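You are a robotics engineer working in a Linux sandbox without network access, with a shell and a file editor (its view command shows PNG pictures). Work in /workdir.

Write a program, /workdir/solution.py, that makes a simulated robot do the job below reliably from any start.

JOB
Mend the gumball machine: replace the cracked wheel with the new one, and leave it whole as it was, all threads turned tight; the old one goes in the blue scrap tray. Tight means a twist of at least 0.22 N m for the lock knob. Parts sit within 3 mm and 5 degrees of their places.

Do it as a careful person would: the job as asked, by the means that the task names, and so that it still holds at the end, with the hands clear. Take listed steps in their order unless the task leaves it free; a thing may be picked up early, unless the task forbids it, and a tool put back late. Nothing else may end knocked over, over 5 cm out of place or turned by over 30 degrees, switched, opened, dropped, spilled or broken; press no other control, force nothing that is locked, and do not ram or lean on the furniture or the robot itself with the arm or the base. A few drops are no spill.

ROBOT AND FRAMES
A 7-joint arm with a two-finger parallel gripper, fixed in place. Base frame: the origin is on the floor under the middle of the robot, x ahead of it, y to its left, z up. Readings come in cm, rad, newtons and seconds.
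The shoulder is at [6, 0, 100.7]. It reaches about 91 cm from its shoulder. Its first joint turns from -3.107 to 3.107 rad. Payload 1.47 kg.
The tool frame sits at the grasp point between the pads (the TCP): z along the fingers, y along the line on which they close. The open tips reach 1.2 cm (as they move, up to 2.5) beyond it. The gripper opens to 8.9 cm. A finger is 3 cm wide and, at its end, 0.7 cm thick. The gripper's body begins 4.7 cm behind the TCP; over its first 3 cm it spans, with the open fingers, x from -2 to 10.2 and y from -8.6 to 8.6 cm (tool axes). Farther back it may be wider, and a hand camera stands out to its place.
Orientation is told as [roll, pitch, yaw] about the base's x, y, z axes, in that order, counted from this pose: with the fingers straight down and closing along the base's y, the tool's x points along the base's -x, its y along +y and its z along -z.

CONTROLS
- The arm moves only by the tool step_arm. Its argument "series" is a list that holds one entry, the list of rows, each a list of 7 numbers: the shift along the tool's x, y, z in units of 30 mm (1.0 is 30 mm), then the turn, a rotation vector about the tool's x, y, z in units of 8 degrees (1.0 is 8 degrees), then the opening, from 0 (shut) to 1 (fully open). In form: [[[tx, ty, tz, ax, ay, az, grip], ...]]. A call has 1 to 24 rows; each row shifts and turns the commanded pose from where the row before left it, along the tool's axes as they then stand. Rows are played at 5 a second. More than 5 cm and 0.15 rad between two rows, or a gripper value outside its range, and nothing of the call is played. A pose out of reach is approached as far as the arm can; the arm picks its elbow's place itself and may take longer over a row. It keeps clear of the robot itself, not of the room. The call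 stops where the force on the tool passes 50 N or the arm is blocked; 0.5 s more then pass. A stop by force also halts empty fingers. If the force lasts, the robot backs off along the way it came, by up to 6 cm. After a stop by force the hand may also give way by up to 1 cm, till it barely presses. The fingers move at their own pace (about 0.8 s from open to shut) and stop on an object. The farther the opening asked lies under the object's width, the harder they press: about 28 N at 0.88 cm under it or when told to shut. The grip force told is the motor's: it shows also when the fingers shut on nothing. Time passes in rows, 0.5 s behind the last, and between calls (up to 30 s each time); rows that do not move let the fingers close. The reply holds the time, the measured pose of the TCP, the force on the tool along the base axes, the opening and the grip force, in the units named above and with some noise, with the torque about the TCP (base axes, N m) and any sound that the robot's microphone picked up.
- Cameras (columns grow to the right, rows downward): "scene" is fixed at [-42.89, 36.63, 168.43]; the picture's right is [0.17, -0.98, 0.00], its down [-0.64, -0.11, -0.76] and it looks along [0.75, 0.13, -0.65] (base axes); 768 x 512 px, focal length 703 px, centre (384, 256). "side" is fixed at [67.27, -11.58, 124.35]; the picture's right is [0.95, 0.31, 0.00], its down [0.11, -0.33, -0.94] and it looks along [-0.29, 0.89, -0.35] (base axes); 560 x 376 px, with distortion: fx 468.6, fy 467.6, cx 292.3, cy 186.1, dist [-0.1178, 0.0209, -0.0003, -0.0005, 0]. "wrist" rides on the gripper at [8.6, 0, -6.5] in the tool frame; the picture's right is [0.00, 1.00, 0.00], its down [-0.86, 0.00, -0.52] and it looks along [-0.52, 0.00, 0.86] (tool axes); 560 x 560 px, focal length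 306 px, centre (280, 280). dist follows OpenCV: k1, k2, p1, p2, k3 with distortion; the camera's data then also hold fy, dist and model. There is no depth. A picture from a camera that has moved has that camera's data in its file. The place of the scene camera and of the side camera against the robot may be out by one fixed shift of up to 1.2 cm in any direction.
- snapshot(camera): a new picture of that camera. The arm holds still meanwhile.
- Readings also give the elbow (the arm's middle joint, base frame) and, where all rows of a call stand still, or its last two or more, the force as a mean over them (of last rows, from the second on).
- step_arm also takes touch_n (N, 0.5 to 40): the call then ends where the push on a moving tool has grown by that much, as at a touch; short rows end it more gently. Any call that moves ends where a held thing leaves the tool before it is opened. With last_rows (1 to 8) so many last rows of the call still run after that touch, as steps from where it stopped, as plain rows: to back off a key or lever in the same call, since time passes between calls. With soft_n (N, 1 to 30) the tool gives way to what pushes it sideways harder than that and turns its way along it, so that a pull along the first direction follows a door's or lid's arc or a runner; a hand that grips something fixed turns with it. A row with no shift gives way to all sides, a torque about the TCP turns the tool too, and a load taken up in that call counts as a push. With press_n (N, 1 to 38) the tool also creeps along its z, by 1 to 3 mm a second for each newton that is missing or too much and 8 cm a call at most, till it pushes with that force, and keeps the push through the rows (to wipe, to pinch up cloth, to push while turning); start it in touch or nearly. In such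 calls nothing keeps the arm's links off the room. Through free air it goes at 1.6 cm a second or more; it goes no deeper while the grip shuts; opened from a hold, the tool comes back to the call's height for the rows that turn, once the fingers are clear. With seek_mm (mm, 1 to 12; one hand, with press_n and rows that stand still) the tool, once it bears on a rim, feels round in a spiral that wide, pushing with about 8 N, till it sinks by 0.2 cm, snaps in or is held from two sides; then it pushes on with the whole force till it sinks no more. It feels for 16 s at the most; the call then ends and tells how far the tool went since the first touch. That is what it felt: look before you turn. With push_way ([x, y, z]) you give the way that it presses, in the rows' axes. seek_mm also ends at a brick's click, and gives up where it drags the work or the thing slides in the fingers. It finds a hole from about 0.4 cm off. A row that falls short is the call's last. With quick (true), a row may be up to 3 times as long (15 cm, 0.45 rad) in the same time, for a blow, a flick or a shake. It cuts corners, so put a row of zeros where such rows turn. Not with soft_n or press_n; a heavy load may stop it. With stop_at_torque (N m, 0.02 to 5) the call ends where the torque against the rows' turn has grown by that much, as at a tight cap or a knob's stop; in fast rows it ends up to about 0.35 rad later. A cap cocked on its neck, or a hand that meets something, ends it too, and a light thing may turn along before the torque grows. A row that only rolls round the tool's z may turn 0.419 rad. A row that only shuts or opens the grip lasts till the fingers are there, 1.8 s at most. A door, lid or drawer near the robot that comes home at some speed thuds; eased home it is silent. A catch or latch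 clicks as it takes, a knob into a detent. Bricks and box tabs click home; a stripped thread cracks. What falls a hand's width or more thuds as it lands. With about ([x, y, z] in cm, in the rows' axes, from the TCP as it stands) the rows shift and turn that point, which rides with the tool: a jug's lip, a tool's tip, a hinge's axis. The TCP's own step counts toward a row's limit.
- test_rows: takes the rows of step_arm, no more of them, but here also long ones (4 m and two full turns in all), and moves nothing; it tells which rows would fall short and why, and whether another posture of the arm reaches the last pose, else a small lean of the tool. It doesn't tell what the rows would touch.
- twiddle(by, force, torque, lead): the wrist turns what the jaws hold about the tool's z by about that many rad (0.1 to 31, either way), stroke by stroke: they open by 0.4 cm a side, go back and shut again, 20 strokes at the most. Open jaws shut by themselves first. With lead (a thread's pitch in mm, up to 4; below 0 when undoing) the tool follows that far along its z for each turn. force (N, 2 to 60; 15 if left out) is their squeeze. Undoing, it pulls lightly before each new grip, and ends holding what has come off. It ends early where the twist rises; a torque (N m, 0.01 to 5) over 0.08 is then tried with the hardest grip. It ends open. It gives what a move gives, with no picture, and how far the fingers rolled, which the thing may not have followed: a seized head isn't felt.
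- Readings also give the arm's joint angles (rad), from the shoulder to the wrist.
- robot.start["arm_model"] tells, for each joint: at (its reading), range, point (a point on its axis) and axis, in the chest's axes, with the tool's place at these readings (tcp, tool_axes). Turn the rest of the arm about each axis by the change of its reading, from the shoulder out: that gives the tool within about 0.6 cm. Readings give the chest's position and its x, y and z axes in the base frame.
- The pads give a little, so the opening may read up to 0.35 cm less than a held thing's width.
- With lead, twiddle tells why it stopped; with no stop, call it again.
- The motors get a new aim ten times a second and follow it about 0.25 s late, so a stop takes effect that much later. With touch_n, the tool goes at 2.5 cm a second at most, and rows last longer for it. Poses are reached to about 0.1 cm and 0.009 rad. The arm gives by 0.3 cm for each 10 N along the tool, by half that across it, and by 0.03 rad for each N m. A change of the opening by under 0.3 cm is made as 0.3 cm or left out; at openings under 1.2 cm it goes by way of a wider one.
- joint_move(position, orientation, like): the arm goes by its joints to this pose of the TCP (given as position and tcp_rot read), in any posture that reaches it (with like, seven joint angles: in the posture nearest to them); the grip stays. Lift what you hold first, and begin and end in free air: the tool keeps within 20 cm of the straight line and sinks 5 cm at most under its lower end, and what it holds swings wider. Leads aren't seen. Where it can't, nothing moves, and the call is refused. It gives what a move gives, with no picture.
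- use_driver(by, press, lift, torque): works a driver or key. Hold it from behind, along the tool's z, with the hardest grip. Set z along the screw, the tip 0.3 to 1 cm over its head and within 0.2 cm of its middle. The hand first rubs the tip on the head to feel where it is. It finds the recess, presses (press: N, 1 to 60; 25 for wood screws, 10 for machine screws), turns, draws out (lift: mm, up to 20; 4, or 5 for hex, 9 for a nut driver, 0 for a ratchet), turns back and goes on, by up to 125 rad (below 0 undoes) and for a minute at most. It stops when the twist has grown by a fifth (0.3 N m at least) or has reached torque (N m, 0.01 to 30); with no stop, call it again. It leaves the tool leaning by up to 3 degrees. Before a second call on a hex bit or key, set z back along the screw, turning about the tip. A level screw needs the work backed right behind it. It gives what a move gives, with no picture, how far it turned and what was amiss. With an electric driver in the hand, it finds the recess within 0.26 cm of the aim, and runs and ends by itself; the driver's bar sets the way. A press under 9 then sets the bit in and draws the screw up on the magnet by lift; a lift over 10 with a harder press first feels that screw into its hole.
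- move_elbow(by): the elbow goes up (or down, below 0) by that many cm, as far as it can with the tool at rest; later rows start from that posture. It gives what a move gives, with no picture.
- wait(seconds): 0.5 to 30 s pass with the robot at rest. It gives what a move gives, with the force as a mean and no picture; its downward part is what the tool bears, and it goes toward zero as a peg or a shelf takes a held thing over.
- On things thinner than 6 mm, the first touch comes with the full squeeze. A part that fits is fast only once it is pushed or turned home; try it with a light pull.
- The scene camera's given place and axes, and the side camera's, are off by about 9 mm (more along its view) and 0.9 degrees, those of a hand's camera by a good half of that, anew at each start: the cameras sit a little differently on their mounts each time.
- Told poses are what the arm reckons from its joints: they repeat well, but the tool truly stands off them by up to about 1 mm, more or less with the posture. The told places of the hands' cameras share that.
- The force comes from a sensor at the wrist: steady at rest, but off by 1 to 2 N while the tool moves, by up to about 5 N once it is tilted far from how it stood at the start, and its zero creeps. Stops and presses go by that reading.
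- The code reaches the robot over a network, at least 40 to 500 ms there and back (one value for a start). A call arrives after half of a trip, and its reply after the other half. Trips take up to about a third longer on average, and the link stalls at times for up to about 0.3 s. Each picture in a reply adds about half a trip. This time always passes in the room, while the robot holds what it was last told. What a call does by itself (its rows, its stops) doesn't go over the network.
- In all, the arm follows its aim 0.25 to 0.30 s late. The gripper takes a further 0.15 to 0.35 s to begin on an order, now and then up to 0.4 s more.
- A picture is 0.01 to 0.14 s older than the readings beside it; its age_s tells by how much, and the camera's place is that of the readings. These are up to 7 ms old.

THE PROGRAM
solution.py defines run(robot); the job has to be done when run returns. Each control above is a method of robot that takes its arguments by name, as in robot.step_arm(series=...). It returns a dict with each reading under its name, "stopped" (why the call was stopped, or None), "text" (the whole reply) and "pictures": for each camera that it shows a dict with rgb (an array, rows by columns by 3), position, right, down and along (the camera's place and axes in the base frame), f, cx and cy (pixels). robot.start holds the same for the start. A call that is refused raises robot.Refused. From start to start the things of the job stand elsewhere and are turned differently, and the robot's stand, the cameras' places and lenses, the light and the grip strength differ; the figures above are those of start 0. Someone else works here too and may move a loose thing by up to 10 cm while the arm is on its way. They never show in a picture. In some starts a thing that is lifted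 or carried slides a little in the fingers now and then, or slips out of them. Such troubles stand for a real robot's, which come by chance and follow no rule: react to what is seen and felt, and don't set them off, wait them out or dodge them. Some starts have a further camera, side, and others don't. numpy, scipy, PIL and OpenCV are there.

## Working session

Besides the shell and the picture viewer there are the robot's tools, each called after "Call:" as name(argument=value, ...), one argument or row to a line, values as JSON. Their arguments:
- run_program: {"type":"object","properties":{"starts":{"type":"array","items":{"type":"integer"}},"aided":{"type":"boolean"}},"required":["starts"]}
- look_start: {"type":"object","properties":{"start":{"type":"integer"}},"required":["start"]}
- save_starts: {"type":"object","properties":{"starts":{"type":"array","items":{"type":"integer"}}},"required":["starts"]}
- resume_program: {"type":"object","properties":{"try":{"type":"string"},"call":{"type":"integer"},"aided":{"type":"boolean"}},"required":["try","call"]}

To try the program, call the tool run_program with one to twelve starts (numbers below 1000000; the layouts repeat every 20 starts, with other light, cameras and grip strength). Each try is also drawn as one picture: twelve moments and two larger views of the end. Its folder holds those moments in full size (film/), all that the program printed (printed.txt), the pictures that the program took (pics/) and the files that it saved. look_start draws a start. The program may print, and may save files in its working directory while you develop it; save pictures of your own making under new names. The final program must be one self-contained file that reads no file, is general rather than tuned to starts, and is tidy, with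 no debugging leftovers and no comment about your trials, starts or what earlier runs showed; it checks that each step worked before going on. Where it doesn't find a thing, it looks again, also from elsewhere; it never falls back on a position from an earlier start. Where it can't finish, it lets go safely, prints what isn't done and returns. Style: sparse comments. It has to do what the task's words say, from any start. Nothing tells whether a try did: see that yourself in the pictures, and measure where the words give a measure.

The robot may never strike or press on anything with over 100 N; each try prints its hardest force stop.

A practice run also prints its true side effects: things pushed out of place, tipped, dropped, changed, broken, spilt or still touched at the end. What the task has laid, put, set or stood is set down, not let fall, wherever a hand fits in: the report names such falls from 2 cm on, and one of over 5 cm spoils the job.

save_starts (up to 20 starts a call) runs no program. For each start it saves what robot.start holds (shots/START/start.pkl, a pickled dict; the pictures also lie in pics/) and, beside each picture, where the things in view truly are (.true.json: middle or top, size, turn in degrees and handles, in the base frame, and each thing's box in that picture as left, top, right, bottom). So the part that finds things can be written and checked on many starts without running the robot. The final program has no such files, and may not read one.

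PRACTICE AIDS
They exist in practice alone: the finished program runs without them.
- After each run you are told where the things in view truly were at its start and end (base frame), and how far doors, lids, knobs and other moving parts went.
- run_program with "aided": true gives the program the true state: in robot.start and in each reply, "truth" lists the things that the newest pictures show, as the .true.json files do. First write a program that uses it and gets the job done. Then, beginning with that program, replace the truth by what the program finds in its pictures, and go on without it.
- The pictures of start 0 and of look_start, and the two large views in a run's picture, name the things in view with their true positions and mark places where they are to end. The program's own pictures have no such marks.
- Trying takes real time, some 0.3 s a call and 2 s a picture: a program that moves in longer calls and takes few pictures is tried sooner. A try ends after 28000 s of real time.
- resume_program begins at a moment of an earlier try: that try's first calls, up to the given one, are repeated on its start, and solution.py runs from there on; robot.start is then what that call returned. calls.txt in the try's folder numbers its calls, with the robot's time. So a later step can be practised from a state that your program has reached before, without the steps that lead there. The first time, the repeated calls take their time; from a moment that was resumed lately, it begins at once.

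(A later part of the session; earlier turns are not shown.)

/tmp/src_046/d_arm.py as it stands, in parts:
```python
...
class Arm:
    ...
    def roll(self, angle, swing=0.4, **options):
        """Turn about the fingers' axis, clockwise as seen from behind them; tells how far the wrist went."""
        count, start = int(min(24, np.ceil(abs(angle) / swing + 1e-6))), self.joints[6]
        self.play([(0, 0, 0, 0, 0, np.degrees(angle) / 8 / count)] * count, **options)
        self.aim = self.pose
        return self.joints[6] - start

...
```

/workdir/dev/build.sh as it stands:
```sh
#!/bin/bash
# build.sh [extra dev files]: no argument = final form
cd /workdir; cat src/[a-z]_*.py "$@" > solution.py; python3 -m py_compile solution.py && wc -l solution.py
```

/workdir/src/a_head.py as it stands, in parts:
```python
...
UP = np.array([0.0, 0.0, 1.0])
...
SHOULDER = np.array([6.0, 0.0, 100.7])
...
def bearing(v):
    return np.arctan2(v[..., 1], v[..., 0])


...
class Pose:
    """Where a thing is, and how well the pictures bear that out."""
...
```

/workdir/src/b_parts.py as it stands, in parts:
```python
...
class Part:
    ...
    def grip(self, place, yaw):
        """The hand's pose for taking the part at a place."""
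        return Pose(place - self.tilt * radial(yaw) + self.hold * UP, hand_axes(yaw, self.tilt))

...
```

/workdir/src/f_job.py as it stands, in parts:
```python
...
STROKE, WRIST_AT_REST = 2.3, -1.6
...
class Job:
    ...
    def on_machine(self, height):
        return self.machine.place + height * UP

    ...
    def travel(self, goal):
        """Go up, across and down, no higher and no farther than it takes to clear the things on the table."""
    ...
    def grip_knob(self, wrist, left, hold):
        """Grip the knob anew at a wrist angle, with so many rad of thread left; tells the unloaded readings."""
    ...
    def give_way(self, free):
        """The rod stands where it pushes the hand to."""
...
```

Call:
run_program(
  starts=[100,101,102,103,104,105,106,107,108,109,110,111],
)

```text
start 100: the program ran to its end; ended at 694 s after 458 calls; force stops 0; side effects: none; picture: runs/047_start100/film.png
truly, at the start (base frame, cm): new wheel middle [38.5, 60.1, 75.0], turned -144.0 degrees; baffle plate middle [49.5, 50.2, 81.5], turned -45.0 degrees; clear globe middle [49.5, 50.2, 85.9], turned -45.0 degrees; globe lid middle [49.5, 50.2, 91.3], turned -45.0 degrees; lock knob middle [49.5, 50.2, 93.4], turned -45.0 degrees; cracked wheel middle [49.5, 50.2, 79.6], turned -45.0 degrees; blue scrap tray top [28.8, 71.4, 74.4], turned -28.0 degrees; drawer lock key middle [44.9, 0.8, 82.8], turned to 0.0 degrees (shut 0.0, open 90.0); coin middle [53.7, -1.7, 82.1], turned 81.0 degrees
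truly, at the end (base frame, cm): new wheel middle [49.5, 50.2, 79.6], turned -166.0 degrees; baffle plate middle [49.4, 50.2, 81.5], turned -44.0 degrees; clear globe middle [49.5, 50.1, 85.9], turned -45.0 degrees; globe lid middle [49.5, 50.2, 91.3], turned -43.0 degrees; lock knob middle [49.5, 50.2, 93.4], turned 64.0 degrees; cracked wheel middle [29.1, 71.4, 75.4], turned -26.0 degrees; blue scrap tray top [28.8, 71.4, 74.4], turned -28.0 degrees; machine body middle [49.1, 49.8, 83.7], turned -45.0 degrees
truly, parts that move: drawer lock key turns from 0 (shut) to 90 (open) degrees: 0 at the start, 0 to 0 on the way, 0 at the end
The machine is mended.

start 101: the program ran to its end; ended at 644 s after 432 calls; force stops 0; side effects: none; picture: runs/047_start101/film.png
truly, at the start (base frame, cm): new wheel middle [46.5, 51.1, 75.0], turned 172.0 degrees; baffle plate middle [53.0, 39.6, 81.5], turned -45.0 degrees; clear globe middle [53.0, 39.6, 85.9], turned -45.0 degrees; globe lid middle [53.0, 39.6, 91.3], turned -45.0 degrees; lock knob middle [53.0, 39.6, 93.4], turned -45.0 degrees; cracked wheel middle [53.0, 39.6, 79.6], turned -45.0 degrees; blue scrap tray top [29.9, 62.1, 74.4], turned -33.0 degrees; drawer lock key middle [48.4, -9.8, 82.8], turned to 0.0 degrees (shut 0.0, open 90.0); coin middle [52.9, -14.9, 82.3], turned -117.0 degrees; coin middle [57.3, -12.3, 82.1], turned 81.0 degrees; coin middle [50.1, -17.7, 82.3], turned 45.0 degrees; coin middle [53.6, -16.0, 82.1], turned -81.0 degrees; coin middle [51.6, -18.0, 82.1], turned 151.0 degrees; coin middle [54.6, -16.8, 82.3], turned -62.0 degrees; coin middle [55.4, -17.9, 82.1], turned -121.0 degrees
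truly, at the end (base frame, cm): new wheel middle [53.1, 39.6, 79.6], turned -165.0 degrees; baffle plate middle [53.0, 39.6, 81.5], turned -45.0 degrees; clear globe middle [53.1, 39.7, 85.9], turned -45.0 degrees; globe lid middle [53.1, 39.6, 91.3], turned -45.0 degrees; lock knob middle [53.0, 39.6, 93.4], turned 89.0 degrees; cracked wheel middle [30.2, 62.0, 75.4], turned -56.0 degrees; blue scrap tray top [29.9, 62.1, 74.4], turned -33.0 degrees; machine body middle [52.6, 39.2, 83.7], turned -45.0 degrees
truly, parts that move: drawer lock key turns from 0 (shut) to 90 (open) degrees: 0 at the start, 0 to 0 on the way, 0 at the end
The machine is mended.

start 102: the program ran to its end; ended at 695 s after 468 calls; force stops 0; side effects: none; picture: runs/047_start102/film.png
truly, at the start (base frame, cm): new wheel middle [30.4, 49.9, 75.0], turned 117.0 degrees; baffle plate middle [38.9, 39.6, 81.5], turned -45.0 degrees; clear globe middle [38.9, 39.6, 85.9], turned -45.0 degrees; globe lid middle [38.9, 39.6, 91.3], turned -45.0 degrees; lock knob middle [38.9, 39.6, 93.4], turned -45.0 degrees; cracked wheel middle [38.9, 39.6, 79.6], turned -45.0 degrees; blue scrap tray top [17.0, 61.8, 74.4], turned -19.0 degrees; machine body middle [38.5, 39.2, 83.7], turned -45.0 degrees; blue scrap tray middle [17.0, 61.8, 75.1], turned -19.0 degrees
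truly, at the end (base frame, cm): new wheel middle [38.9, 39.6, 79.6], turned 76.0 degrees; baffle plate middle [38.9, 39.6, 81.5], turned -45.0 degrees; clear globe middle [38.9, 39.7, 85.9], turned -45.0 degrees; globe lid middle [38.9, 39.6, 91.3], turned -46.0 degrees; lock knob middle [38.9, 39.6, 93.4], turned 104.0 degrees; cracked wheel middle [17.1, 61.8, 75.4], turned -60.0 degrees; blue scrap tray top [17.0, 61.8, 74.4], turned -19.0 degrees; machine body middle [38.5, 39.2, 83.7], turned -45.0 degrees
The machine is mended.

start 103: the program ran to its end; ended at 681 s after 433 calls; force stops 0; side effects: none; picture: runs/047_start103/film.png
truly, at the start (base frame, cm): new wheel middle [26.0, 42.6, 75.0], turned 10.0 degrees; baffle plate middle [42.4, 36.1, 81.5], turned -45.0 degrees; clear globe middle [42.4, 36.1, 85.9], turned -45.0 degrees; globe lid middle [42.4, 36.1, 91.3], turned -45.0 degrees; lock knob middle [42.4, 36.1, 93.4], turned -45.0 degrees; cracked wheel middle [42.4, 36.1, 79.6], turned -45.0 degrees; blue scrap tray top [29.3, 59.3, 74.4], turned -39.0 degrees; machine body middle [42.0, 35.7, 83.7], turned -45.0 degrees
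truly, at the end (base frame, cm): new wheel middle [42.4, 36.1, 79.6], turned 76.0 degrees; baffle plate middle [42.5, 36.1, 81.5], turned -45.0 degrees; clear globe middle [42.5, 36.1, 85.9], turned -44.0 degrees; globe lid middle [42.4, 36.1, 91.3], turned -43.0 degrees; lock knob middle [42.4, 36.1, 93.4], turned 47.0 degrees; cracked wheel middle [29.5, 59.5, 75.4], turned -21.0 degrees; blue scrap tray top [29.3, 59.3, 74.4], turned -39.0 degrees; machine body middle [42.0, 35.7, 83.7], turned -45.0 degrees; blue scrap tray middle [29.3, 59.3, 75.1], turned -39.0 degrees
The machine is mended.

start 104: the program ran to its end; ended at 725 s after 472 calls; force stops 0; side effects: none; picture: runs/047_start104/film.png
truly, at the start (base frame, cm): new wheel middle [40.0, 61.2, 75.0], turned 146.0 degrees; baffle plate middle [49.5, 50.2, 81.5], turned -45.0 degrees; clear globe middle [49.5, 50.2, 85.9], turned -45.0 degrees; globe lid middle [49.5, 50.2, 91.3], turned -45.0 degrees; lock knob middle [49.5, 50.2, 93.4], turned -45.0 degrees; cracked wheel middle [49.5, 50.2, 79.6], turned -45.0 degrees; blue scrap tray top [31.1, 75.9, 74.4], turned -20.0 degrees
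truly, at the end (base frame, cm): new wheel middle [49.6, 50.1, 79.6], turned -168.0 degrees; baffle plate middle [49.6, 50.2, 81.5], turned -48.0 degrees; clear globe middle [49.6, 50.2, 85.9], turned -48.0 degrees; globe lid middle [49.6, 50.2, 91.3], turned -46.0 degrees; lock knob middle [49.6, 50.1, 93.4], turned 61.0 degrees; cracked wheel middle [31.2, 76.0, 75.4], turned 2.0 degrees; blue scrap tray top [31.1, 75.9, 74.4], turned -20.0 degrees; machine body middle [49.2, 49.8, 83.7], turned -48.0 degrees
The machine is mended.

start 105: the program ran to its end; ended at 839 s after 421 calls; force stops 0; side effects: none; picture: runs/047_start105/film.png
truly, at the start (base frame, cm): new wheel middle [36.2, 36.0, 75.0], turned -44.0 degrees; baffle plate middle [49.5, 29.0, 81.5], turned -45.0 degrees; clear globe middle [49.5, 29.0, 85.9], turned -45.0 degrees; globe lid middle [49.5, 29.0, 91.3], turned -45.0 degrees; lock knob middle [49.5, 29.0, 93.4], turned -45.0 degrees; cracked wheel middle [49.5, 29.0, 79.6], turned -45.0 degrees; blue scrap tray top [33.4, 52.8, 74.4], turned -20.0 degrees; drawer lock key middle [44.9, -20.4, 82.8], turned to 0.0 degrees (shut 0.0, open 90.0); coin middle [49.3, -25.5, 82.3], turned -117.0 degrees; coin middle [53.7, -22.9, 82.1], turned 81.0 degrees; coin middle [46.6, -28.4, 82.3], turned 45.0 degrees; coin middle [50.0, -26.6, 82.1], turned -81.0 degrees; coin middle [48.0, -28.6, 82.1], turned 151.0 degrees; coin middle [51.1, -27.4, 82.3], turned -62.0 degrees; coin middle [51.9, -28.5, 82.1], turned -121.0 degrees; number 0 key middle [62.4, -29.4, 92.7], slid to -0.0 (shut 0.0, open 0.3)
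truly, at the end (base frame, cm): new wheel middle [49.5, 29.0, 79.6], turned -46.0 degrees; baffle plate middle [49.5, 29.0, 81.5], turned -45.0 degrees; clear globe middle [49.5, 29.1, 85.9], turned -45.0 degrees; globe lid middle [49.5, 29.0, 91.3], turned -49.0 degrees; lock knob middle [49.5, 29.0, 93.4], turned 85.0 degrees; cracked wheel middle [33.7, 52.9, 75.4], turned -16.0 degrees; blue scrap tray top [33.4, 52.8, 74.4], turned -20.0 degrees; machine body middle [49.1, 28.6, 83.7], turned -45.0 degrees; blue scrap tray middle [33.4, 52.8, 75.1], turned -20.0 degrees
truly, parts that move: drawer lock key turns from 0 (shut) to 90 (open) degrees: 0 at the start, 0 to 0 on the way, 0 at the end; number 0 key slides from 0 (shut) to 3 (open) mm: -0 at the start, -0 to -0 on the way, -0 at the end
The machine is mended.

start 106: the program ran to its end; ended at 820 s after 488 calls; force stops 0; side effects: none; picture: runs/047_start106/film.png
truly, at the start (base frame, cm): new wheel middle [25.4, 56.8, 75.0], turned -77.0 degrees; baffle plate middle [35.3, 43.1, 81.5], turned -45.0 degrees; clear globe middle [35.3, 43.1, 85.9], turned -45.0 degrees; globe lid middle [35.3, 43.1, 91.3], turned -45.0 degrees; lock knob middle [35.3, 43.1, 93.4], turned -45.0 degrees; cracked wheel middle [35.3, 43.1, 79.6], turned -45.0 degrees; blue scrap tray top [8.7, 63.5, 74.4], turned -44.0 degrees; blue scrap tray middle [8.7, 63.5, 75.1], turned -44.0 degrees
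truly, at the end (base frame, cm): new wheel middle [35.3, 43.1, 79.6], turned -165.0 degrees; baffle plate middle [35.4, 43.2, 81.5], turned -45.0 degrees; clear globe middle [35.3, 43.2, 85.9], turned -45.0 degrees; globe lid middle [35.4, 43.2, 91.3], turned -33.0 degrees; lock knob middle [35.4, 43.1, 93.4], turned 70.0 degrees; cracked wheel middle [8.9, 63.7, 75.4], turned -12.0 degrees; blue scrap tray top [8.7, 63.5, 74.4], turned -44.0 degrees; machine body middle [35.0, 42.8, 83.7], turned -45.0 degrees
Once more, as the lid slipped out of the fingers.
The machine is mended.

start 107: the program ran to its end; ended at 650 s after 439 calls; force stops 0; side effects: none; picture: runs/047_start107/film.png
truly, at the start (base frame, cm): new wheel middle [34.7, 52.2, 75.0], turned 113.0 degrees; baffle plate middle [42.4, 43.1, 81.5], turned -45.0 degrees; clear globe middle [42.4, 43.1, 85.9], turned -45.0 degrees; globe lid middle [42.4, 43.1, 91.3], turned -45.0 degrees; lock knob middle [42.4, 43.1, 93.4], turned -45.0 degrees; cracked wheel middle [42.4, 43.1, 79.6], turned -45.0 degrees; blue scrap tray top [26.0, 67.1, 74.4], turned -10.0 degrees
truly, at the end (base frame, cm): new wheel middle [42.4, 43.1, 79.6], turned 77.0 degrees; baffle plate middle [42.4, 43.2, 81.5], turned -45.0 degrees; clear globe middle [42.5, 43.1, 85.9], turned -45.0 degrees; globe lid middle [42.4, 43.1, 91.3], turned -44.0 degrees; lock knob middle [42.4, 43.1, 93.4], turned 71.0 degrees; cracked wheel middle [26.3, 67.3, 75.4], turned -21.0 degrees; blue scrap tray top [26.0, 67.1, 74.4], turned -10.0 degrees; machine body middle [42.0, 42.7, 83.7], turned -45.0 degrees
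The machine is mended.

start 108: the program ran to its end; ended at 733 s after 439 calls; force stops 0; side effects: none; picture: runs/047_start108/film.png
truly, at the start (base frame, cm): new wheel middle [46.4, 42.3, 75.0], turned -47.0 degrees; baffle plate middle [49.5, 29.0, 81.5], turned -45.0 degrees; clear globe middle [49.5, 29.0, 85.9], turned -45.0 degrees; globe lid middle [49.5, 29.0, 91.3], turned -45.0 degrees; lock knob middle [49.5, 29.0, 93.4], turned -45.0 degrees; cracked wheel middle [49.5, 29.0, 79.6], turned -45.0 degrees; blue scrap tray top [33.1, 53.0, 74.4], turned -22.0 degrees; machine body middle [49.1, 28.6, 83.7], turned -45.0 degrees; blue scrap tray middle [33.1, 53.0, 75.1], turned -22.0 degrees
truly, at the end (base frame, cm): new wheel middle [49.5, 29.0, 79.6], turned -44.0 degrees; baffle plate middle [49.5, 29.0, 81.5], turned -44.0 degrees; clear globe middle [49.5, 29.0, 85.9], turned -45.0 degrees; globe lid middle [49.5, 29.0, 91.3], turned -46.0 degrees; lock knob middle [49.4, 29.0, 93.4], turned 87.0 degrees; cracked wheel middle [33.3, 53.1, 75.4], turned -15.0 degrees; blue scrap tray top [33.1, 53.0, 74.4], turned -22.0 degrees; machine body middle [49.1, 28.6, 83.7], turned -44.0 degrees; blue scrap tray middle [33.1, 53.0, 75.1], turned -22.0 degrees
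The machine is mended.

start 109: the program ran to its end; ended at 834 s after 585 calls; force stops 0; side effects: none; picture: runs/047_start109/film.png
truly, at the start (base frame, cm): new wheel middle [35.2, 58.6, 75.0], turned -72.0 degrees; baffle plate middle [46.0, 46.7, 81.5], turned -45.0 degrees; clear globe middle [46.0, 46.7, 85.9], turned -45.0 degrees; globe lid middle [46.0, 46.7, 91.3], turned -45.0 degrees; lock knob middle [46.0, 46.7, 93.4], turned -45.0 degrees; cracked wheel middle [46.0, 46.7, 79.6], turned -45.0 degrees; blue scrap tray top [19.5, 66.5, 74.4], turned -48.0 degrees; machine body middle [45.6, 46.3, 83.7], turned -45.0 degrees
truly, at the end (base frame, cm): new wheel middle [46.0, 46.8, 79.6], turned -45.0 degrees; baffle plate middle [45.9, 46.7, 81.5], turned -45.0 degrees; clear globe middle [45.9, 46.7, 85.9], turned -44.0 degrees; globe lid middle [46.0, 46.7, 91.3], turned -33.0 degrees; lock knob middle [46.0, 46.7, 93.4], turned 70.0 degrees; cracked wheel middle [19.7, 66.7, 75.4], turned -16.0 degrees; blue scrap tray top [19.5, 66.5, 74.4], turned -48.0 degrees; machine body middle [45.6, 46.3, 83.7], turned -45.0 degrees
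Once more, as the lid slipped out of the fingers.
Once more, as the lock knob slipped out of the fingers.
The machine is mended.

start 110: the program ran to its end; ended at 646 s after 434 calls; force stops 0; side effects: none; picture: runs/047_start110/film.png
truly, at the start (base frame, cm): new wheel middle [36.3, 62.8, 75.0], turned -57.0 degrees; baffle plate middle [46.0, 53.7, 81.5], turned -45.0 degrees; clear globe middle [46.0, 53.7, 85.9], turned -45.0 degrees; globe lid middle [46.0, 53.7, 91.3], turned -45.0 degrees; lock knob middle [46.0, 53.7, 93.4], turned -45.0 degrees; cracked wheel middle [46.0, 53.7, 79.6], turned -45.0 degrees; blue scrap tray top [29.6, 77.8, 74.4], turned -52.0 degrees; drawer lock key middle [41.4, 4.3, 82.8], turned to 0.0 degrees (shut 0.0, open 90.0); coin middle [44.6, 0.0, 82.1], turned -58.0 degrees; coin middle [45.8, -0.7, 82.3], turned -117.0 degrees; coin middle [42.6, -2.0, 82.1], turned 79.0 degrees; double zero key middle [57.1, -6.5, 92.7], slid to -0.0 (shut 0.0, open 0.3); department 1 key middle [54.8, -8.7, 92.7], slid to -0.0 (shut 0.0, open 0.3); department 2 key middle [53.6, -9.9, 92.7], slid to -0.0 (shut 0.0, open 0.3); number 0 key middle [58.9, -4.6, 92.7], slid to -0.0 (shut 0.0, open 0.3); department 3 key middle [52.4, -11.2, 92.7], slid to -0.0 (shut 0.0, open 0.3)
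truly, at the end (base frame, cm): new wheel middle [46.0, 53.8, 79.6], turned -45.0 degrees; baffle plate middle [45.9, 53.7, 81.5], turned -45.0 degrees; clear globe middle [46.0, 53.8, 85.9], turned -45.0 degrees; globe lid middle [46.0, 53.7, 91.3], turned -45.0 degrees; lock knob middle [45.9, 53.7, 93.4], turned 64.0 degrees; cracked wheel middle [29.7, 77.9, 75.4], turned -1.0 degrees; blue scrap tray top [29.6, 77.8, 74.4], turned -52.0 degrees; machine body middle [45.5, 53.4, 83.7], turned -45.0 degrees
truly, parts that move: drawer lock key turns from 0 (shut) to 90 (open) degrees: 0 at the start, 0 to 0 on the way, 0 at the end; double zero key slides from 0 (shut) to 3 (open) mm: -0 at the start, -0 to -0 on the way, -0 at the end; department 1 key slides from 0 (shut) to 3 (open) mm: -0 at the start, -0 to -0 on the way, -0 at the end; department 2 key slides from 0 (shut) to 3 (open) mm: -0 at the start, -0 to -0 on the way, -0 at the end; number 0 key slides from 0 (shut) to 3 (open) mm: -0 at the start, -0 to -0 on the way, -0 at the end; department 3 key slides from 0 (shut) to 3 (open) mm: -0 at the start, -0 to -0 on the way, -0 at the end
The machine is mended.

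start 111: the program ran to its end; ended at 681 s after 447 calls; force stops 0; side effects: none; picture: runs/047_start111/film.png
truly, at the start (base frame, cm): new wheel middle [18.7, 43.2, 75.0], turned -180.0 degrees; baffle plate middle [38.9, 32.5, 81.5], turned -45.0 degrees; clear globe middle [38.9, 32.5, 85.9], turned -45.0 degrees; globe lid middle [38.9, 32.5, 91.3], turned -45.0 degrees; lock knob middle [38.9, 32.5, 93.4], turned -45.0 degrees; cracked wheel middle [38.9, 32.5, 79.6], turned -45.0 degrees; blue scrap tray top [26.7, 54.4, 74.4], turned -48.0 degrees; machine body middle [38.5, 32.1, 83.7], turned -45.0 degrees
truly, at the end (base frame, cm): new wheel middle [38.9, 32.5, 79.6], turned -163.0 degrees; baffle plate middle [38.8, 32.5, 81.5], turned -46.0 degrees; clear globe middle [38.8, 32.5, 85.9], turned -45.0 degrees; globe lid middle [38.8, 32.5, 91.3], turned -43.0 degrees; lock knob middle [38.9, 32.5, 93.4], turned 91.0 degrees; cracked wheel middle [26.9, 54.5, 75.4], turned -25.0 degrees; blue scrap tray top [26.7, 54.4, 74.4], turned -48.0 degrees; machine body middle [38.5, 32.1, 83.7], turned -45.0 degrees; blue scrap tray middle [26.7, 54.4, 75.1], turned -48.0 degrees
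The machine is mended.
```

```bash
cd /workdir; ls runs/047_start103; tail -22 runs/047_start103/calls.txt | cut -c1-220; cp solution.py /tmp/final_047.py
```

```text
calls.txt
film
film.png
pics
printed.txt
solution.py
412 655.1 s step_arm
413 656.1 s step_arm
414 657.1 s step_arm
415 658.9 s step_arm
416 660.2 s step_arm
417 661.1 s step_arm
418 662.4 s step_arm
419 663.8 s step_arm
420 665.1 s step_arm
421 666.4 s step_arm
422 668.1 s step_arm
423 669.0 s step_arm
424 670.1 s step_arm
425 671.6 s step_arm
426 672.7 s step_arm
427 674.2 s step_arm
428 675.3 s step_arm
429 676.2 s step_arm
430 677.1 s step_arm
431 679.6 s step_arm
432 680.7 s step_arm
433 680.9 s snapshot
```

View /workdir/runs/047_start109/film.png

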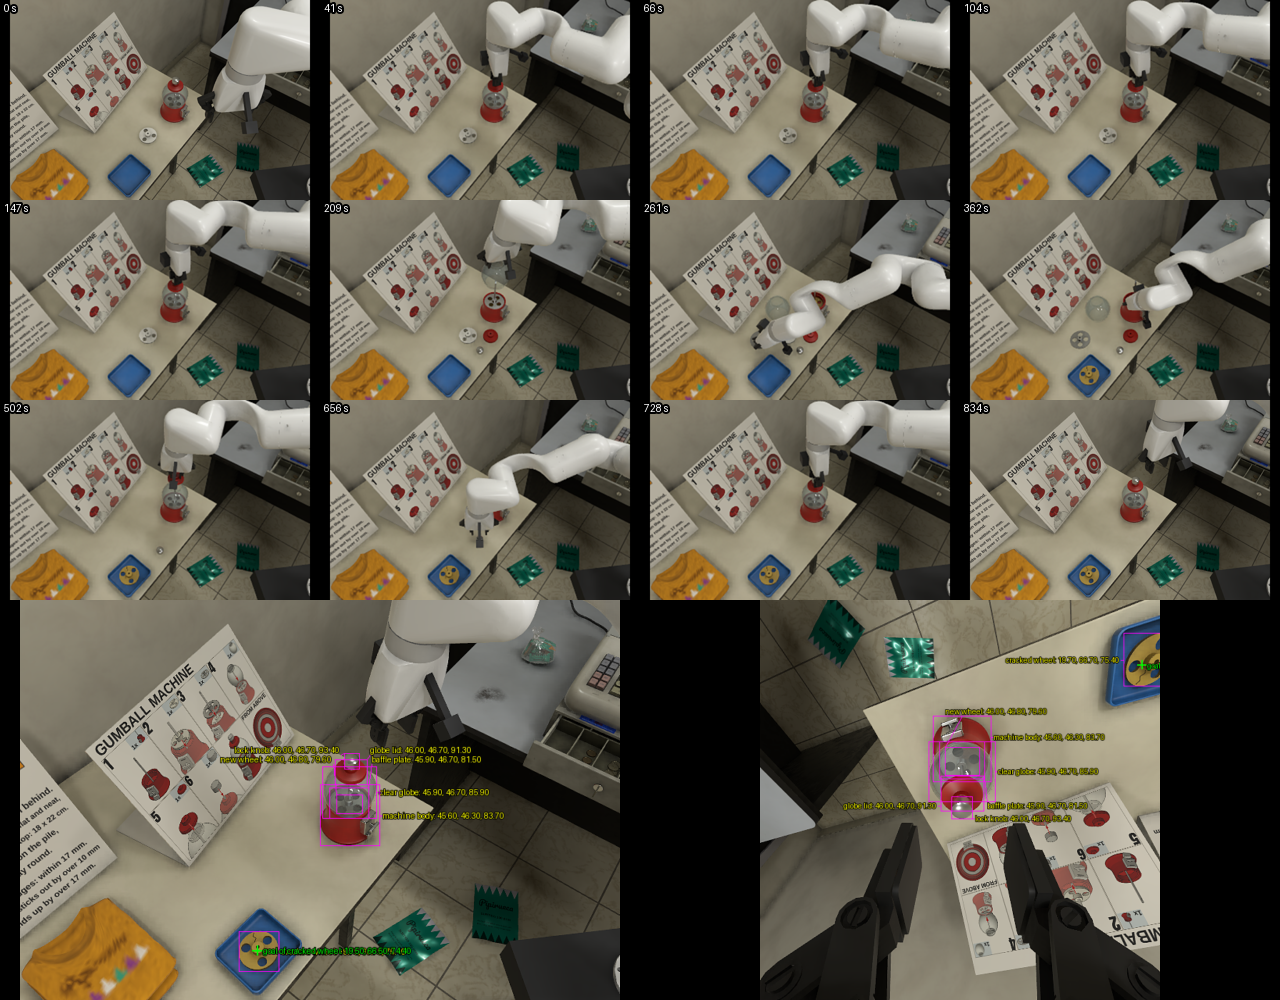

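```bash
cd /workdir; cat > dev/t5.py <<'E'

# checker: twist at which the finished knob turns on
def run(robot):
    j=Job(robot); arm=j.arm; T={}
    _n=arm.note
    def note(r):
        _n(r); T.update({t['name']:t for t in r.get('truth') or []})
    arm.note=note
    T.update({t['name']:t for t in robot.snapshot(camera='wrist')['truth']})
    c=np.array(T['lock knob']['centre'],float); j.machine=Pose(c-19.4*UP); j.new.seated=True; j.old.seated=False
    arm.opening=j.knob.opening
    yaw=bearing(c-SHOULDER)-1.5
    j.travel(j.knob.grip(j.on_machine(j.knob.seat+5),yaw))
    free,slack=j.grip_knob(WRIST_AT_REST,0.0,1.9)
    out=[]
    for k in range(9):
        arm.roll(0.04,0.045); j.give_way(free)
        T.update({t['name']:t for t in robot.snapshot(camera='wrist')['truth']})
        out.append('%.2f:%s/%s'%(arm.twist-slack,T['lock knob']['yaw'],T.get('machine body',{}).get('yaw')))
    print('twist:knob/machine',*out)
E
dev/build.sh dev/t5.py
```

```text
1633 solution.py
```

Call:
resume_program(
  try="runs/047_start103",
  call=433,
  aided=true,
)

```text
start 103: the program ran to its end; ended at 708 s after 31 calls; force stops 0; side effects: gm lid is still touched; gm knob is still touched; picture: runs/048_start103/film.png
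truly, at the start (base frame, cm): new wheel middle [26.0, 42.6, 75.0], turned 10.0 degrees; baffle plate middle [42.4, 36.1, 81.5], turned -45.0 degrees; clear globe middle [42.4, 36.1, 85.9], turned -45.0 degrees; globe lid middle [42.4, 36.1, 91.3], turned -45.0 degrees; lock knob middle [42.4, 36.1, 93.4], turned -45.0 degrees; cracked wheel middle [42.4, 36.1, 79.6], turned -45.0 degrees; blue scrap tray top [29.3, 59.3, 74.4], turned -39.0 degrees; machine body middle [42.0, 35.7, 83.7], turned -45.0 degrees
truly, at the end (base frame, cm): new wheel middle [42.5, 36.1, 79.6], turned 76.0 degrees; baffle plate middle [42.5, 36.1, 81.5], turned -46.0 degrees; clear globe middle [42.5, 36.1, 85.9], turned -44.0 degrees; globe lid middle [42.4, 36.0, 91.3], turned -43.0 degrees; lock knob middle [42.4, 36.1, 93.4], turned 43.0 degrees; cracked wheel middle [29.5, 59.5, 75.4], turned -21.0 degrees; blue scrap tray top [29.3, 59.3, 74.4], turned -39.0 degrees; machine body middle [42.0, 35.7, 83.7], turned -45.0 degrees; blue scrap tray middle [29.3, 59.3, 75.1], turned -39.0 degrees; gumball machine leaflet middle [59.1, 69.9, 87.3], turned -39.0 degrees
twist:knob/machine 0.20:46.0/-45.0 0.19:45.0/-45.0 0.16:45.0/-45.0 0.18:44.0/-45.0 0.09:44.0/-45.0 0.13:44.0/-45.0 0.08:44.0/-45.0 0.12:43.0/-45.0 0.12:43.0/-45.0
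```

```bash
cd /workdir; cp /tmp/final_047.py solution.py; for s in 045_start83 045_start80 046_start90; do echo == $s; sed -n '/screw_on/,$p' runs/$s/log.txt | grep "roll\|grasp\|tighten" | tail -32 | cut -c1-110; done
```

```text
== 045_start83
 680   grasp -> True w 2.66 F [0.3 3.3 0. ] hold [ 0.03 -0.    2.82] g 28.7
 688     roll 4.56 T 0.03 z 95.65 F [0.  0.7 2.9] k 62.0 92.9 m -43.0 
 696   grasp -> True w 2.63 F [0.2 2.8 0.5] hold [-0.04 -0.    2.77] g 28.7
 702     roll 4.56 T 0.03 z 95.48 F [ 0.6 -0.4  3.5] k 158.0 92.8 m -43.0 
 710   grasp -> True w 2.66 F [ 0.  -0.5  0.3] hold [-0.05  0.    2.76] g 28.7
 714     roll 4.55 T 0.03 z 95.43 F [-0.1 -1.9  3.2] k -105.0 92.7 m -43.0 
 729   grasp -> True w 2.63 F [0.3 3.5 0.1] hold [ 0.   -0.    2.75] g 28.7
 737     roll 4.55 T 0.03 z 95.33 F [0.  0.7 3.1] k -9.0 92.7 m -43.0 
 745   grasp -> True w 2.66 F [-0.2 -1.4  0.2] hold [0.08 0.   2.81] g 28.7
 750     roll 4.55 T 0.03 z 95.33 F [-2.6  1.1  2.7] k 87.0 92.6 m -43.0 
 763   grasp -> True w 2.66 F [-0.1 -1.   0.4] hold [0.05 0.   2.74] g 28.7
 769     roll 4.55 T 0.00 z 95.19 F [0.1 0.6 2.7] k -177.0 92.5 m -43.0 
 778   grasp -> True w 2.66 F [0.5 1.3 0.1] hold [0.07 0.   2.74] g 28.7
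 781     roll 4.55 T 0.01 z 95.13 F [0.1 0.8 3. ] k -80.0 92.4 m -43.0 
 790   grasp -> True w 2.63 F [-0.3 -1.7  0.5] hold [0.07 0.   2.82] g 28.7
 795     roll 3.58 T -0.07 z 95.15 F [1.1 1.1 1.2] k 79.0 92.4 m -43.0 
 795  tighten 
 803   grasp -> True w 2.66 F [0.8 2.  0.3] hold [ 0.02 -0.    1.92] g 28.7
 805     roll 0.11 T 0.13 z 94.23 F [0.3 3.8 0.2] k 73.0 92.4 m -43.0 
 808     roll 0.12 T 0.12 z 94.23 F [0.6 0.6 0.3] k 65.0 92.4 m -43.0 
 809     roll 0.12 T 0.19 z 94.23 F [-0.1  0.7  0.3] k 61.0 92.4 m -43.0 
 811     roll 0.12 T 0.14 z 94.23 F [-0.1  0.9  0.1] k 57.0 92.4 m -43.0 
 812     roll 0.12 T 0.13 z 94.21 F [-0.2  2.8  0.2] k 53.0 92.4 m -43.0 
 821   grasp -> True w 2.66 F [0.4 1.1 0.1] hold [ 0.01 -0.    1.88] g 28.7
 823     roll 0.11 T 0.16 z 94.22 F [0.9 3.8 0.2] k 53.0 92.4 m -43.0 
 829     roll 0.11 T 0.13 z 94.2 F [0.2 3.6 0.2] k 50.0 92.4 m -43.0 
 834     roll 0.12 T 0.22 z 94.2 F [0.5 3.8 0.2] k 48.0 92.4 m -43.0 
 839     roll 0.12 T 0.25 z 94.2 F [0.8 0.6 0.2] k 48.0 92.4 m -43.0 
 841     roll 0.11 T 0.24 z 94.2 F [ 0.7 -0.3  0.2] k 47.0 92.4 m -43.0 
 847   grasp -> True w 2.63 F [ 2.2  1.7 -0.1] hold [-0.01 -0.    2.8 ] g 28.7
 851     roll 0.01 T -0.10 z 95.12 F [0.2 1.3 0. ] k 46.0 92.4 m -43.0 
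== 045_start80
 554   grasp -> True w 2.65 F [-0.3 -0.5 -0.3] hold [0.05 0.   2.88] g 28.8
 557     roll 4.38 T 0.04 z 95.64 F [-2.6  0.3  2.1] k 170.0 92.8 m -45.0 
 568   grasp -> True w 2.67 F [-0.6 -2.5 -0.5] hold [-0.01  0.    2.78] g 28.8
 573     roll 4.38 T 0.03 z 95.45 F [-0.6 -0.9  4.3] k -95.0 92.7 m -45.0 
 581   grasp -> True w 2.67 F [ 0.  -0.4 -0.4] hold [-0.05 -0.    2.84] g 28.8
 584     roll 4.37 T 0.04 z 95.5 F [-0.7 -1.9  3. ] k 1.0 92.7 m -45.0 
 592   grasp -> True w 2.67 F [-1.5  0.3 -0.4] hold [-0.11 -0.    2.71] g 28.8
 600     roll 4.37 T 0.04 z 95.28 F [ 0.8 -0.8  2.8] k 98.0 92.6 m -45.0 
 608   grasp -> True w 2.65 F [ 0.6  2.4 -0.5] hold [-0.07 -0.    2.76] g 28.8
 612     roll 4.37 T 0.04 z 95.24 F [-0.6 -4.   3.7] k -165.0 92.5 m -45.0 
 621   grasp -> True w 2.67 F [ 1.1  2.9 -0.5] hold [ 0.04 -0.    2.81] g 28.8
 626     roll 4.37 T 0.04 z 95.22 F [ 0.2 -1.7  3.6] k -68.0 92.5 m -45.0 
 635   grasp -> True w 2.65 F [ 1.   2.7 -0.4] hold [ 0.04 -0.    2.88] g 28.8
 640     roll 3.81 T -0.14 z 95.25 F [-0.1  1.6 -0.1] k 63.0 92.4 m -45.0 
 640  tighten 
 648   grasp -> True w 2.65 F [ 1.5  2.5 -0.4] hold [ 0.07 -0.    1.92] g 28.8
 650     roll 0.11 T 0.22 z 94.28 F [-2.4 -1.1  0. ] k 63.0 92.4 m -45.0 
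 654     roll 0.12 T 0.19 z 94.27 F [ 1.3  4.  -0.4] k 57.0 92.4 m -45.0 
 656     roll 0.11 T 0.16 z 94.27 F [ 0.6  0.9 -0.4] k 51.0 92.4 m -45.0 
 658     roll 0.11 T 0.26 z 94.28 F [ 1.1  3.3 -0.4] k 50.0 92.4 m -45.0 
 660     roll 0.11 T 0.20 z 94.27 F [ 0.4  0.4 -0.4] k 43.0 92.4 m -45.0 
 665   grasp -> True w 2.65 F [-0.9 -0.8 -0.5] hold [-0.01  0.    1.88] g 28.8
 666     roll 0.11 T 0.25 z 94.24 F [ 0.5  0.2 -0.3] k 41.0 92.4 m -45.0 
 667     roll 0.11 T 0.24 z 94.24 F [ 0.5  0.9 -0.4] k 37.0 92.4 m -45.0 
 669     roll 0.12 T 0.20 z 94.23 F [ 0.8  0.4 -0.6] k 31.0 92.4 m -45.0 
 670     roll 0.11 T 0.26 z 94.24 F [ 1.7  2.2 -0.4] k 29.0 92.4 m -45.0 
 672     roll 0.11 T 0.14 z 94.21 F [ 0.3  0.2 -0.6] k 29.0 92.4 m -45.0 
 677   grasp -> True w 2.67 F [ 2.8  2.9 -0.6] hold [ 0.   -0.    2.84] g 28.8
 681     roll 0.11 T 0.13 z 95.19 F [ 0.7  0.8 -0.6] k 29.0 92.4 m -45.0 
 682     roll 0.11 T 0.18 z 95.19 F [ 3.1  1.9 -0.6] k 29.0 92.4 m -45.0 
 684     roll 0.11 T 0.22 z 95.19 F [-0.1  0.3 -0.7] k 28.0 92.4 m -45.0 
 685     roll 0.04 T -0.20 z 95.19 F [-0.3  0.3 -0.6] k 28.0 92.4 m -45.0 
== 046_start90
 604   grasp -> True w 2.68 F [ 0.5 -2.7  0.7] hold [-0.03  0.    2.8 ] g 21.6
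 611     roll 4.38 T 0.04 z 95.73 F [ 0.4 -0.3  3.2] k -169.0 92.8 m -45.0 
 618   grasp -> True w 2.64 F [0.8 2.1 0.3] hold [-0.07 -0.    2.73] g 21.6
 624     roll 4.38 T 0.03 z 95.59 F [ 2.1 -0.9  3.3] k -70.0 92.7 m -45.0 
 632   grasp -> True w 2.68 F [1.1 2.  0.3] hold [ 0.04 -0.    2.85] g 21.6
 641     roll 4.39 T 0.02 z 95.64 F [-1.6  1.8  3.1] k 27.0 92.7 m -45.0 
 655   grasp -> True w 2.64 F [-0.9 -4.3  1. ] hold [-0.03  0.    2.79] g 21.6
 660     roll 4.38 T 0.03 z 95.55 F [ 3.1 -3.1  2.8] k 123.0 92.6 m -45.0 
 672   grasp -> True w 2.68 F [0.7 0.2 0.5] hold [-0.07 -0.    2.81] g 21.6
 676     roll 4.38 T 0.04 z 95.49 F [ 1.2 -2.6  2.9] k -141.0 92.5 m -45.0 
 685   grasp -> True w 2.68 F [2.3 3.  0.2] hold [ 0.01 -0.    2.8 ] g 21.6
 690     roll 4.38 T 0.03 z 95.4 F [ 0.7 -0.4  4.1] k -45.0 92.5 m -45.0 
 698   grasp -> True w 2.68 F [ 0.6 -0.1  0.2] hold [-0.03  0.    2.82] g 21.6
 702     roll 3.88 T -0.07 z 95.29 F [0.3 2.1 0.8] k 100.0 92.4 m -45.0 
 702  tighten 
 710   grasp -> True w 2.64 F [ 3.  -0.4  0.8] hold [ 0.03 -0.    1.97] g 21.6
 712     roll 0.11 T 0.19 z 94.48 F [ 1.  -0.4  0.6] k 94.0 92.4 m -45.0 
 714     roll 0.11 T 0.16 z 94.48 F [ 0.5 -0.9  0.7] k 92.0 92.4 m -45.0 
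 715     roll 0.12 T 0.14 z 94.48 F [ 0.6 -1.8  0.3] k 92.0 92.4 m -45.0 
 717     roll 0.11 T 0.12 z 94.48 F [ 0.  -1.   0.4] k 86.0 92.4 m -45.0 
 719     roll 0.12 T 0.20 z 94.48 F [-0.4 -0.6  0.2] k 82.0 92.4 m -45.0 
 725   grasp -> True w 2.64 F [2.4 2.7 0.1] hold [ 0.01 -0.    1.99] g 21.6
 727     roll 0.10 T 0.18 z 94.49 F [ 0.8 -0.2  0. ] k 81.0 92.4 m -45.0 
 728     roll 0.11 T 0.22 z 94.49 F [ 0.7 -1.   0.2] k 79.0 92.4 m -45.0 
 730     roll 0.12 T 0.16 z 94.49 F [-0.3 -1.7  0.3] k 76.0 92.4 m -45.0 
 731     roll 0.11 T 0.12 z 94.49 F [ 0.1 -0.2  0.3] k 74.0 92.4 m -45.0 
 732     roll 0.11 T 0.17 z 94.49 F [ 0.8 -1.2 -0.1] k 73.0 92.4 m -45.0 
 738   grasp -> True w 2.68 F [-0.9 -1.   0.2] hold [-0.05  0.    2.77] g 21.6
 742     roll 0.11 T 0.11 z 95.28 F [0.6 0.2 0.1] k 73.0 92.4 m -45.0 
 743     roll 0.12 T 0.11 z 95.28 F [0.5 0.2 0.1] k 73.0 92.4 m -45.0 
 744     roll 0.11 T 0.29 z 95.28 F [ 1.   0.1 -0.1] k 73.0 92.4 m -45.0 
 746     roll 0.01 T -0.15 z 95.28 F [ 0.1 -0.2  0.5] k 73.0 92.4 m -45.0 
```

```bash
cd /workdir; python3 - <<'E'
import sys; sys.path.insert(0,'dev'); from sub import *
sub('/workdir/dev/t5.py','WRIST_AT_REST,0.0,1.9)','WRIST_AT_REST,0.0,j.knob.hold)')
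sub('/workdir/dev/t5.py','range(9)','range(26)')
sub('/workdir/dev/t5.py','arm.roll(0.04,0.045)','arm.roll(0.035,0.045)')
E
dev/build.sh dev/t5.py
```

```text
1633 solution.py
```

Call:
resume_program(
  try="runs/047_start103",
  call=433,
  aided=true,
)

```text
start 103: the program ran to its end; ended at 722 s after 59 calls; force stops 0; side effects: gm knob is still touched; picture: runs/049_start103/film.png
truly, at the start (base frame, cm): new wheel middle [26.0, 42.6, 75.0], turned 10.0 degrees; baffle plate middle [42.4, 36.1, 81.5], turned -45.0 degrees; clear globe middle [42.4, 36.1, 85.9], turned -45.0 degrees; globe lid middle [42.4, 36.1, 91.3], turned -45.0 degrees; lock knob middle [42.4, 36.1, 93.4], turned -45.0 degrees; cracked wheel middle [42.4, 36.1, 79.6], turned -45.0 degrees; blue scrap tray top [29.3, 59.3, 74.4], turned -39.0 degrees; machine body middle [42.0, 35.7, 83.7], turned -45.0 degrees
truly, at the end (base frame, cm): new wheel middle [42.4, 36.1, 79.6], turned 76.0 degrees; baffle plate middle [42.5, 36.1, 81.5], turned -46.0 degrees; clear globe middle [42.5, 36.1, 85.9], turned -45.0 degrees; globe lid middle [42.4, 36.1, 91.3], turned -43.0 degrees; lock knob middle [42.4, 36.1, 93.4], turned 44.0 degrees; cracked wheel middle [29.5, 59.5, 75.4], turned -21.0 degrees; blue scrap tray top [29.3, 59.3, 74.4], turned -39.0 degrees; machine body middle [42.0, 35.7, 83.7], turned -45.0 degrees; blue scrap tray middle [29.3, 59.3, 75.1], turned -39.0 degrees; gumball machine leaflet middle [59.1, 69.9, 87.3], turned -39.0 degrees
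twist:knob/machine 0.19:47.0/-45.0 0.18:47.0/-45.0 0.15:47.0/-45.0 0.13:47.0/-45.0 0.11:47.0/-45.0 0.11:47.0/-45.0 0.13:47.0/-45.0 0.15:47.0/-45.0 0.15:47.0/-45.0 0.13:47.0/-45.0 0.16:47.0/-45.0 0.22:47.0/-45.0 0.24:46.0/-45.0 0.26:46.0/-45.0 0.22:46.0/-45.0 0.29:46.0/-45.0 0.29:45.0/-45.0 0.29:45.0/-45.0 0.23:45.0/-45.0 0.28:45.0/-45.0 0.25:44.0/-45.0 0.26:44.0/-45.0 0.21:44.0/-45.0 0.19:44.0/-45.0 0.19:44.0/-45.0 0.19:44.0/-45.0
```

Call:
resume_program(
  try="runs/047_start102",
  call=468,
  aided=true,
)

```text
start 102: the program ran to its end; ended at 740 s after 67 calls; force stops 0; side effects: gm knob is still touched; picture: runs/050_start102/film.png
truly, at the start (base frame, cm): new wheel middle [30.4, 49.9, 75.0], turned 117.0 degrees; baffle plate middle [38.9, 39.6, 81.5], turned -45.0 degrees; clear globe middle [38.9, 39.6, 85.9], turned -45.0 degrees; globe lid middle [38.9, 39.6, 91.3], turned -45.0 degrees; lock knob middle [38.9, 39.6, 93.4], turned -45.0 degrees; cracked wheel middle [38.9, 39.6, 79.6], turned -45.0 degrees; blue scrap tray top [17.0, 61.8, 74.4], turned -19.0 degrees; machine body middle [38.5, 39.2, 83.7], turned -45.0 degrees; blue scrap tray middle [17.0, 61.8, 75.1], turned -19.0 degrees
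truly, at the end (base frame, cm): new wheel middle [38.9, 39.6, 79.6], turned 76.0 degrees; baffle plate middle [38.9, 39.6, 81.5], turned -46.0 degrees; clear globe middle [38.9, 39.7, 85.9], turned -45.0 degrees; globe lid middle [38.9, 39.6, 91.3], turned -47.0 degrees; lock knob middle [38.9, 39.6, 93.4], turned 102.0 degrees; cracked wheel middle [17.1, 61.8, 75.4], turned -60.0 degrees; blue scrap tray top [17.0, 61.8, 74.4], turned -19.0 degrees; machine body middle [38.5, 39.2, 83.7], turned -45.0 degrees; gumball machine leaflet middle [52.7, 66.1, 87.3], turned -53.0 degrees; blue scrap tray middle [17.0, 61.8, 75.1], turned -19.0 degrees
twist:knob/machine 0.08:104.0/-45.0 0.01:104.0/-45.0 0.12:104.0/-45.0 0.11:104.0/-45.0 0.08:104.0/-45.0 0.16:104.0/-45.0 0.19:104.0/-45.0 0.23:104.0/-45.0 0.29:104.0/-45.0 0.30:103.0/-45.0 0.25:103.0/-45.0 0.20:103.0/-45.0 0.21:103.0/-45.0 0.24:103.0/-45.0 0.23:103.0/-45.0 0.24:103.0/-45.0 0.24:102.0/-45.0 0.24:102.0/-45.0 0.23:102.0/-45.0 0.23:102.0/-45.0 0.21:102.0/-45.0 0.19:102.0/-45.0 0.11:102.0/-45.0 0.14:102.0/-45.0 0.11:102.0/-45.0 0.11:102.0/-45.0
```

Call:
resume_program(
  try="runs/047_start111",
  call=447,
  aided=true,
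)

```text
start 111: the program ran to its end; ended at 720 s after 59 calls; force stops 0; side effects: gm knob is still touched; picture: runs/051_start111/film.png
truly, at the start (base frame, cm): new wheel middle [18.7, 43.2, 75.0], turned -180.0 degrees; baffle plate middle [38.9, 32.5, 81.5], turned -45.0 degrees; clear globe middle [38.9, 32.5, 85.9], turned -45.0 degrees; globe lid middle [38.9, 32.5, 91.3], turned -45.0 degrees; lock knob middle [38.9, 32.5, 93.4], turned -45.0 degrees; cracked wheel middle [38.9, 32.5, 79.6], turned -45.0 degrees; blue scrap tray top [26.7, 54.4, 74.4], turned -48.0 degrees; machine body middle [38.5, 32.1, 83.7], turned -45.0 degrees
truly, at the end (base frame, cm): new wheel middle [38.9, 32.5, 79.6], turned -163.0 degrees; baffle plate middle [38.8, 32.5, 81.5], turned -46.0 degrees; clear globe middle [38.8, 32.5, 85.9], turned -45.0 degrees; globe lid middle [38.8, 32.5, 91.3], turned -43.0 degrees; lock knob middle [38.9, 32.5, 93.4], turned 87.0 degrees; cracked wheel middle [26.9, 54.5, 75.4], turned -25.0 degrees; blue scrap tray top [26.7, 54.4, 74.4], turned -48.0 degrees; machine body middle [38.5, 32.1, 83.7], turned -45.0 degrees; blue scrap tray middle [26.7, 54.4, 75.1], turned -48.0 degrees; gumball machine leaflet middle [52.1, 62.1, 87.3], turned -41.0 degrees
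twist:knob/machine 0.20:91.0/-45.0 0.18:91.0/-45.0 0.18:91.0/-45.0 0.17:91.0/-45.0 0.13:91.0/-45.0 0.10:91.0/-45.0 0.10:91.0/-45.0 0.17:91.0/-45.0 0.19:90.0/-45.0 0.25:90.0/-45.0 0.34:90.0/-45.0 0.32:90.0/-45.0 0.31:89.0/-45.0 0.25:89.0/-45.0 0.26:89.0/-45.0 0.27:89.0/-45.0 0.21:89.0/-45.0 0.26:89.0/-45.0 0.26:88.0/-45.0 0.26:88.0/-45.0 0.28:88.0/-45.0 0.17:88.0/-45.0 0.25:88.0/-45.0 0.19:87.0/-45.0 0.19:87.0/-45.0 0.17:87.0/-45.0
```

```bash
cd /workdir; dev/build.sh; cmp solution.py /tmp/final_047.py && echo same
```

```text
1613 solution.py
same
```

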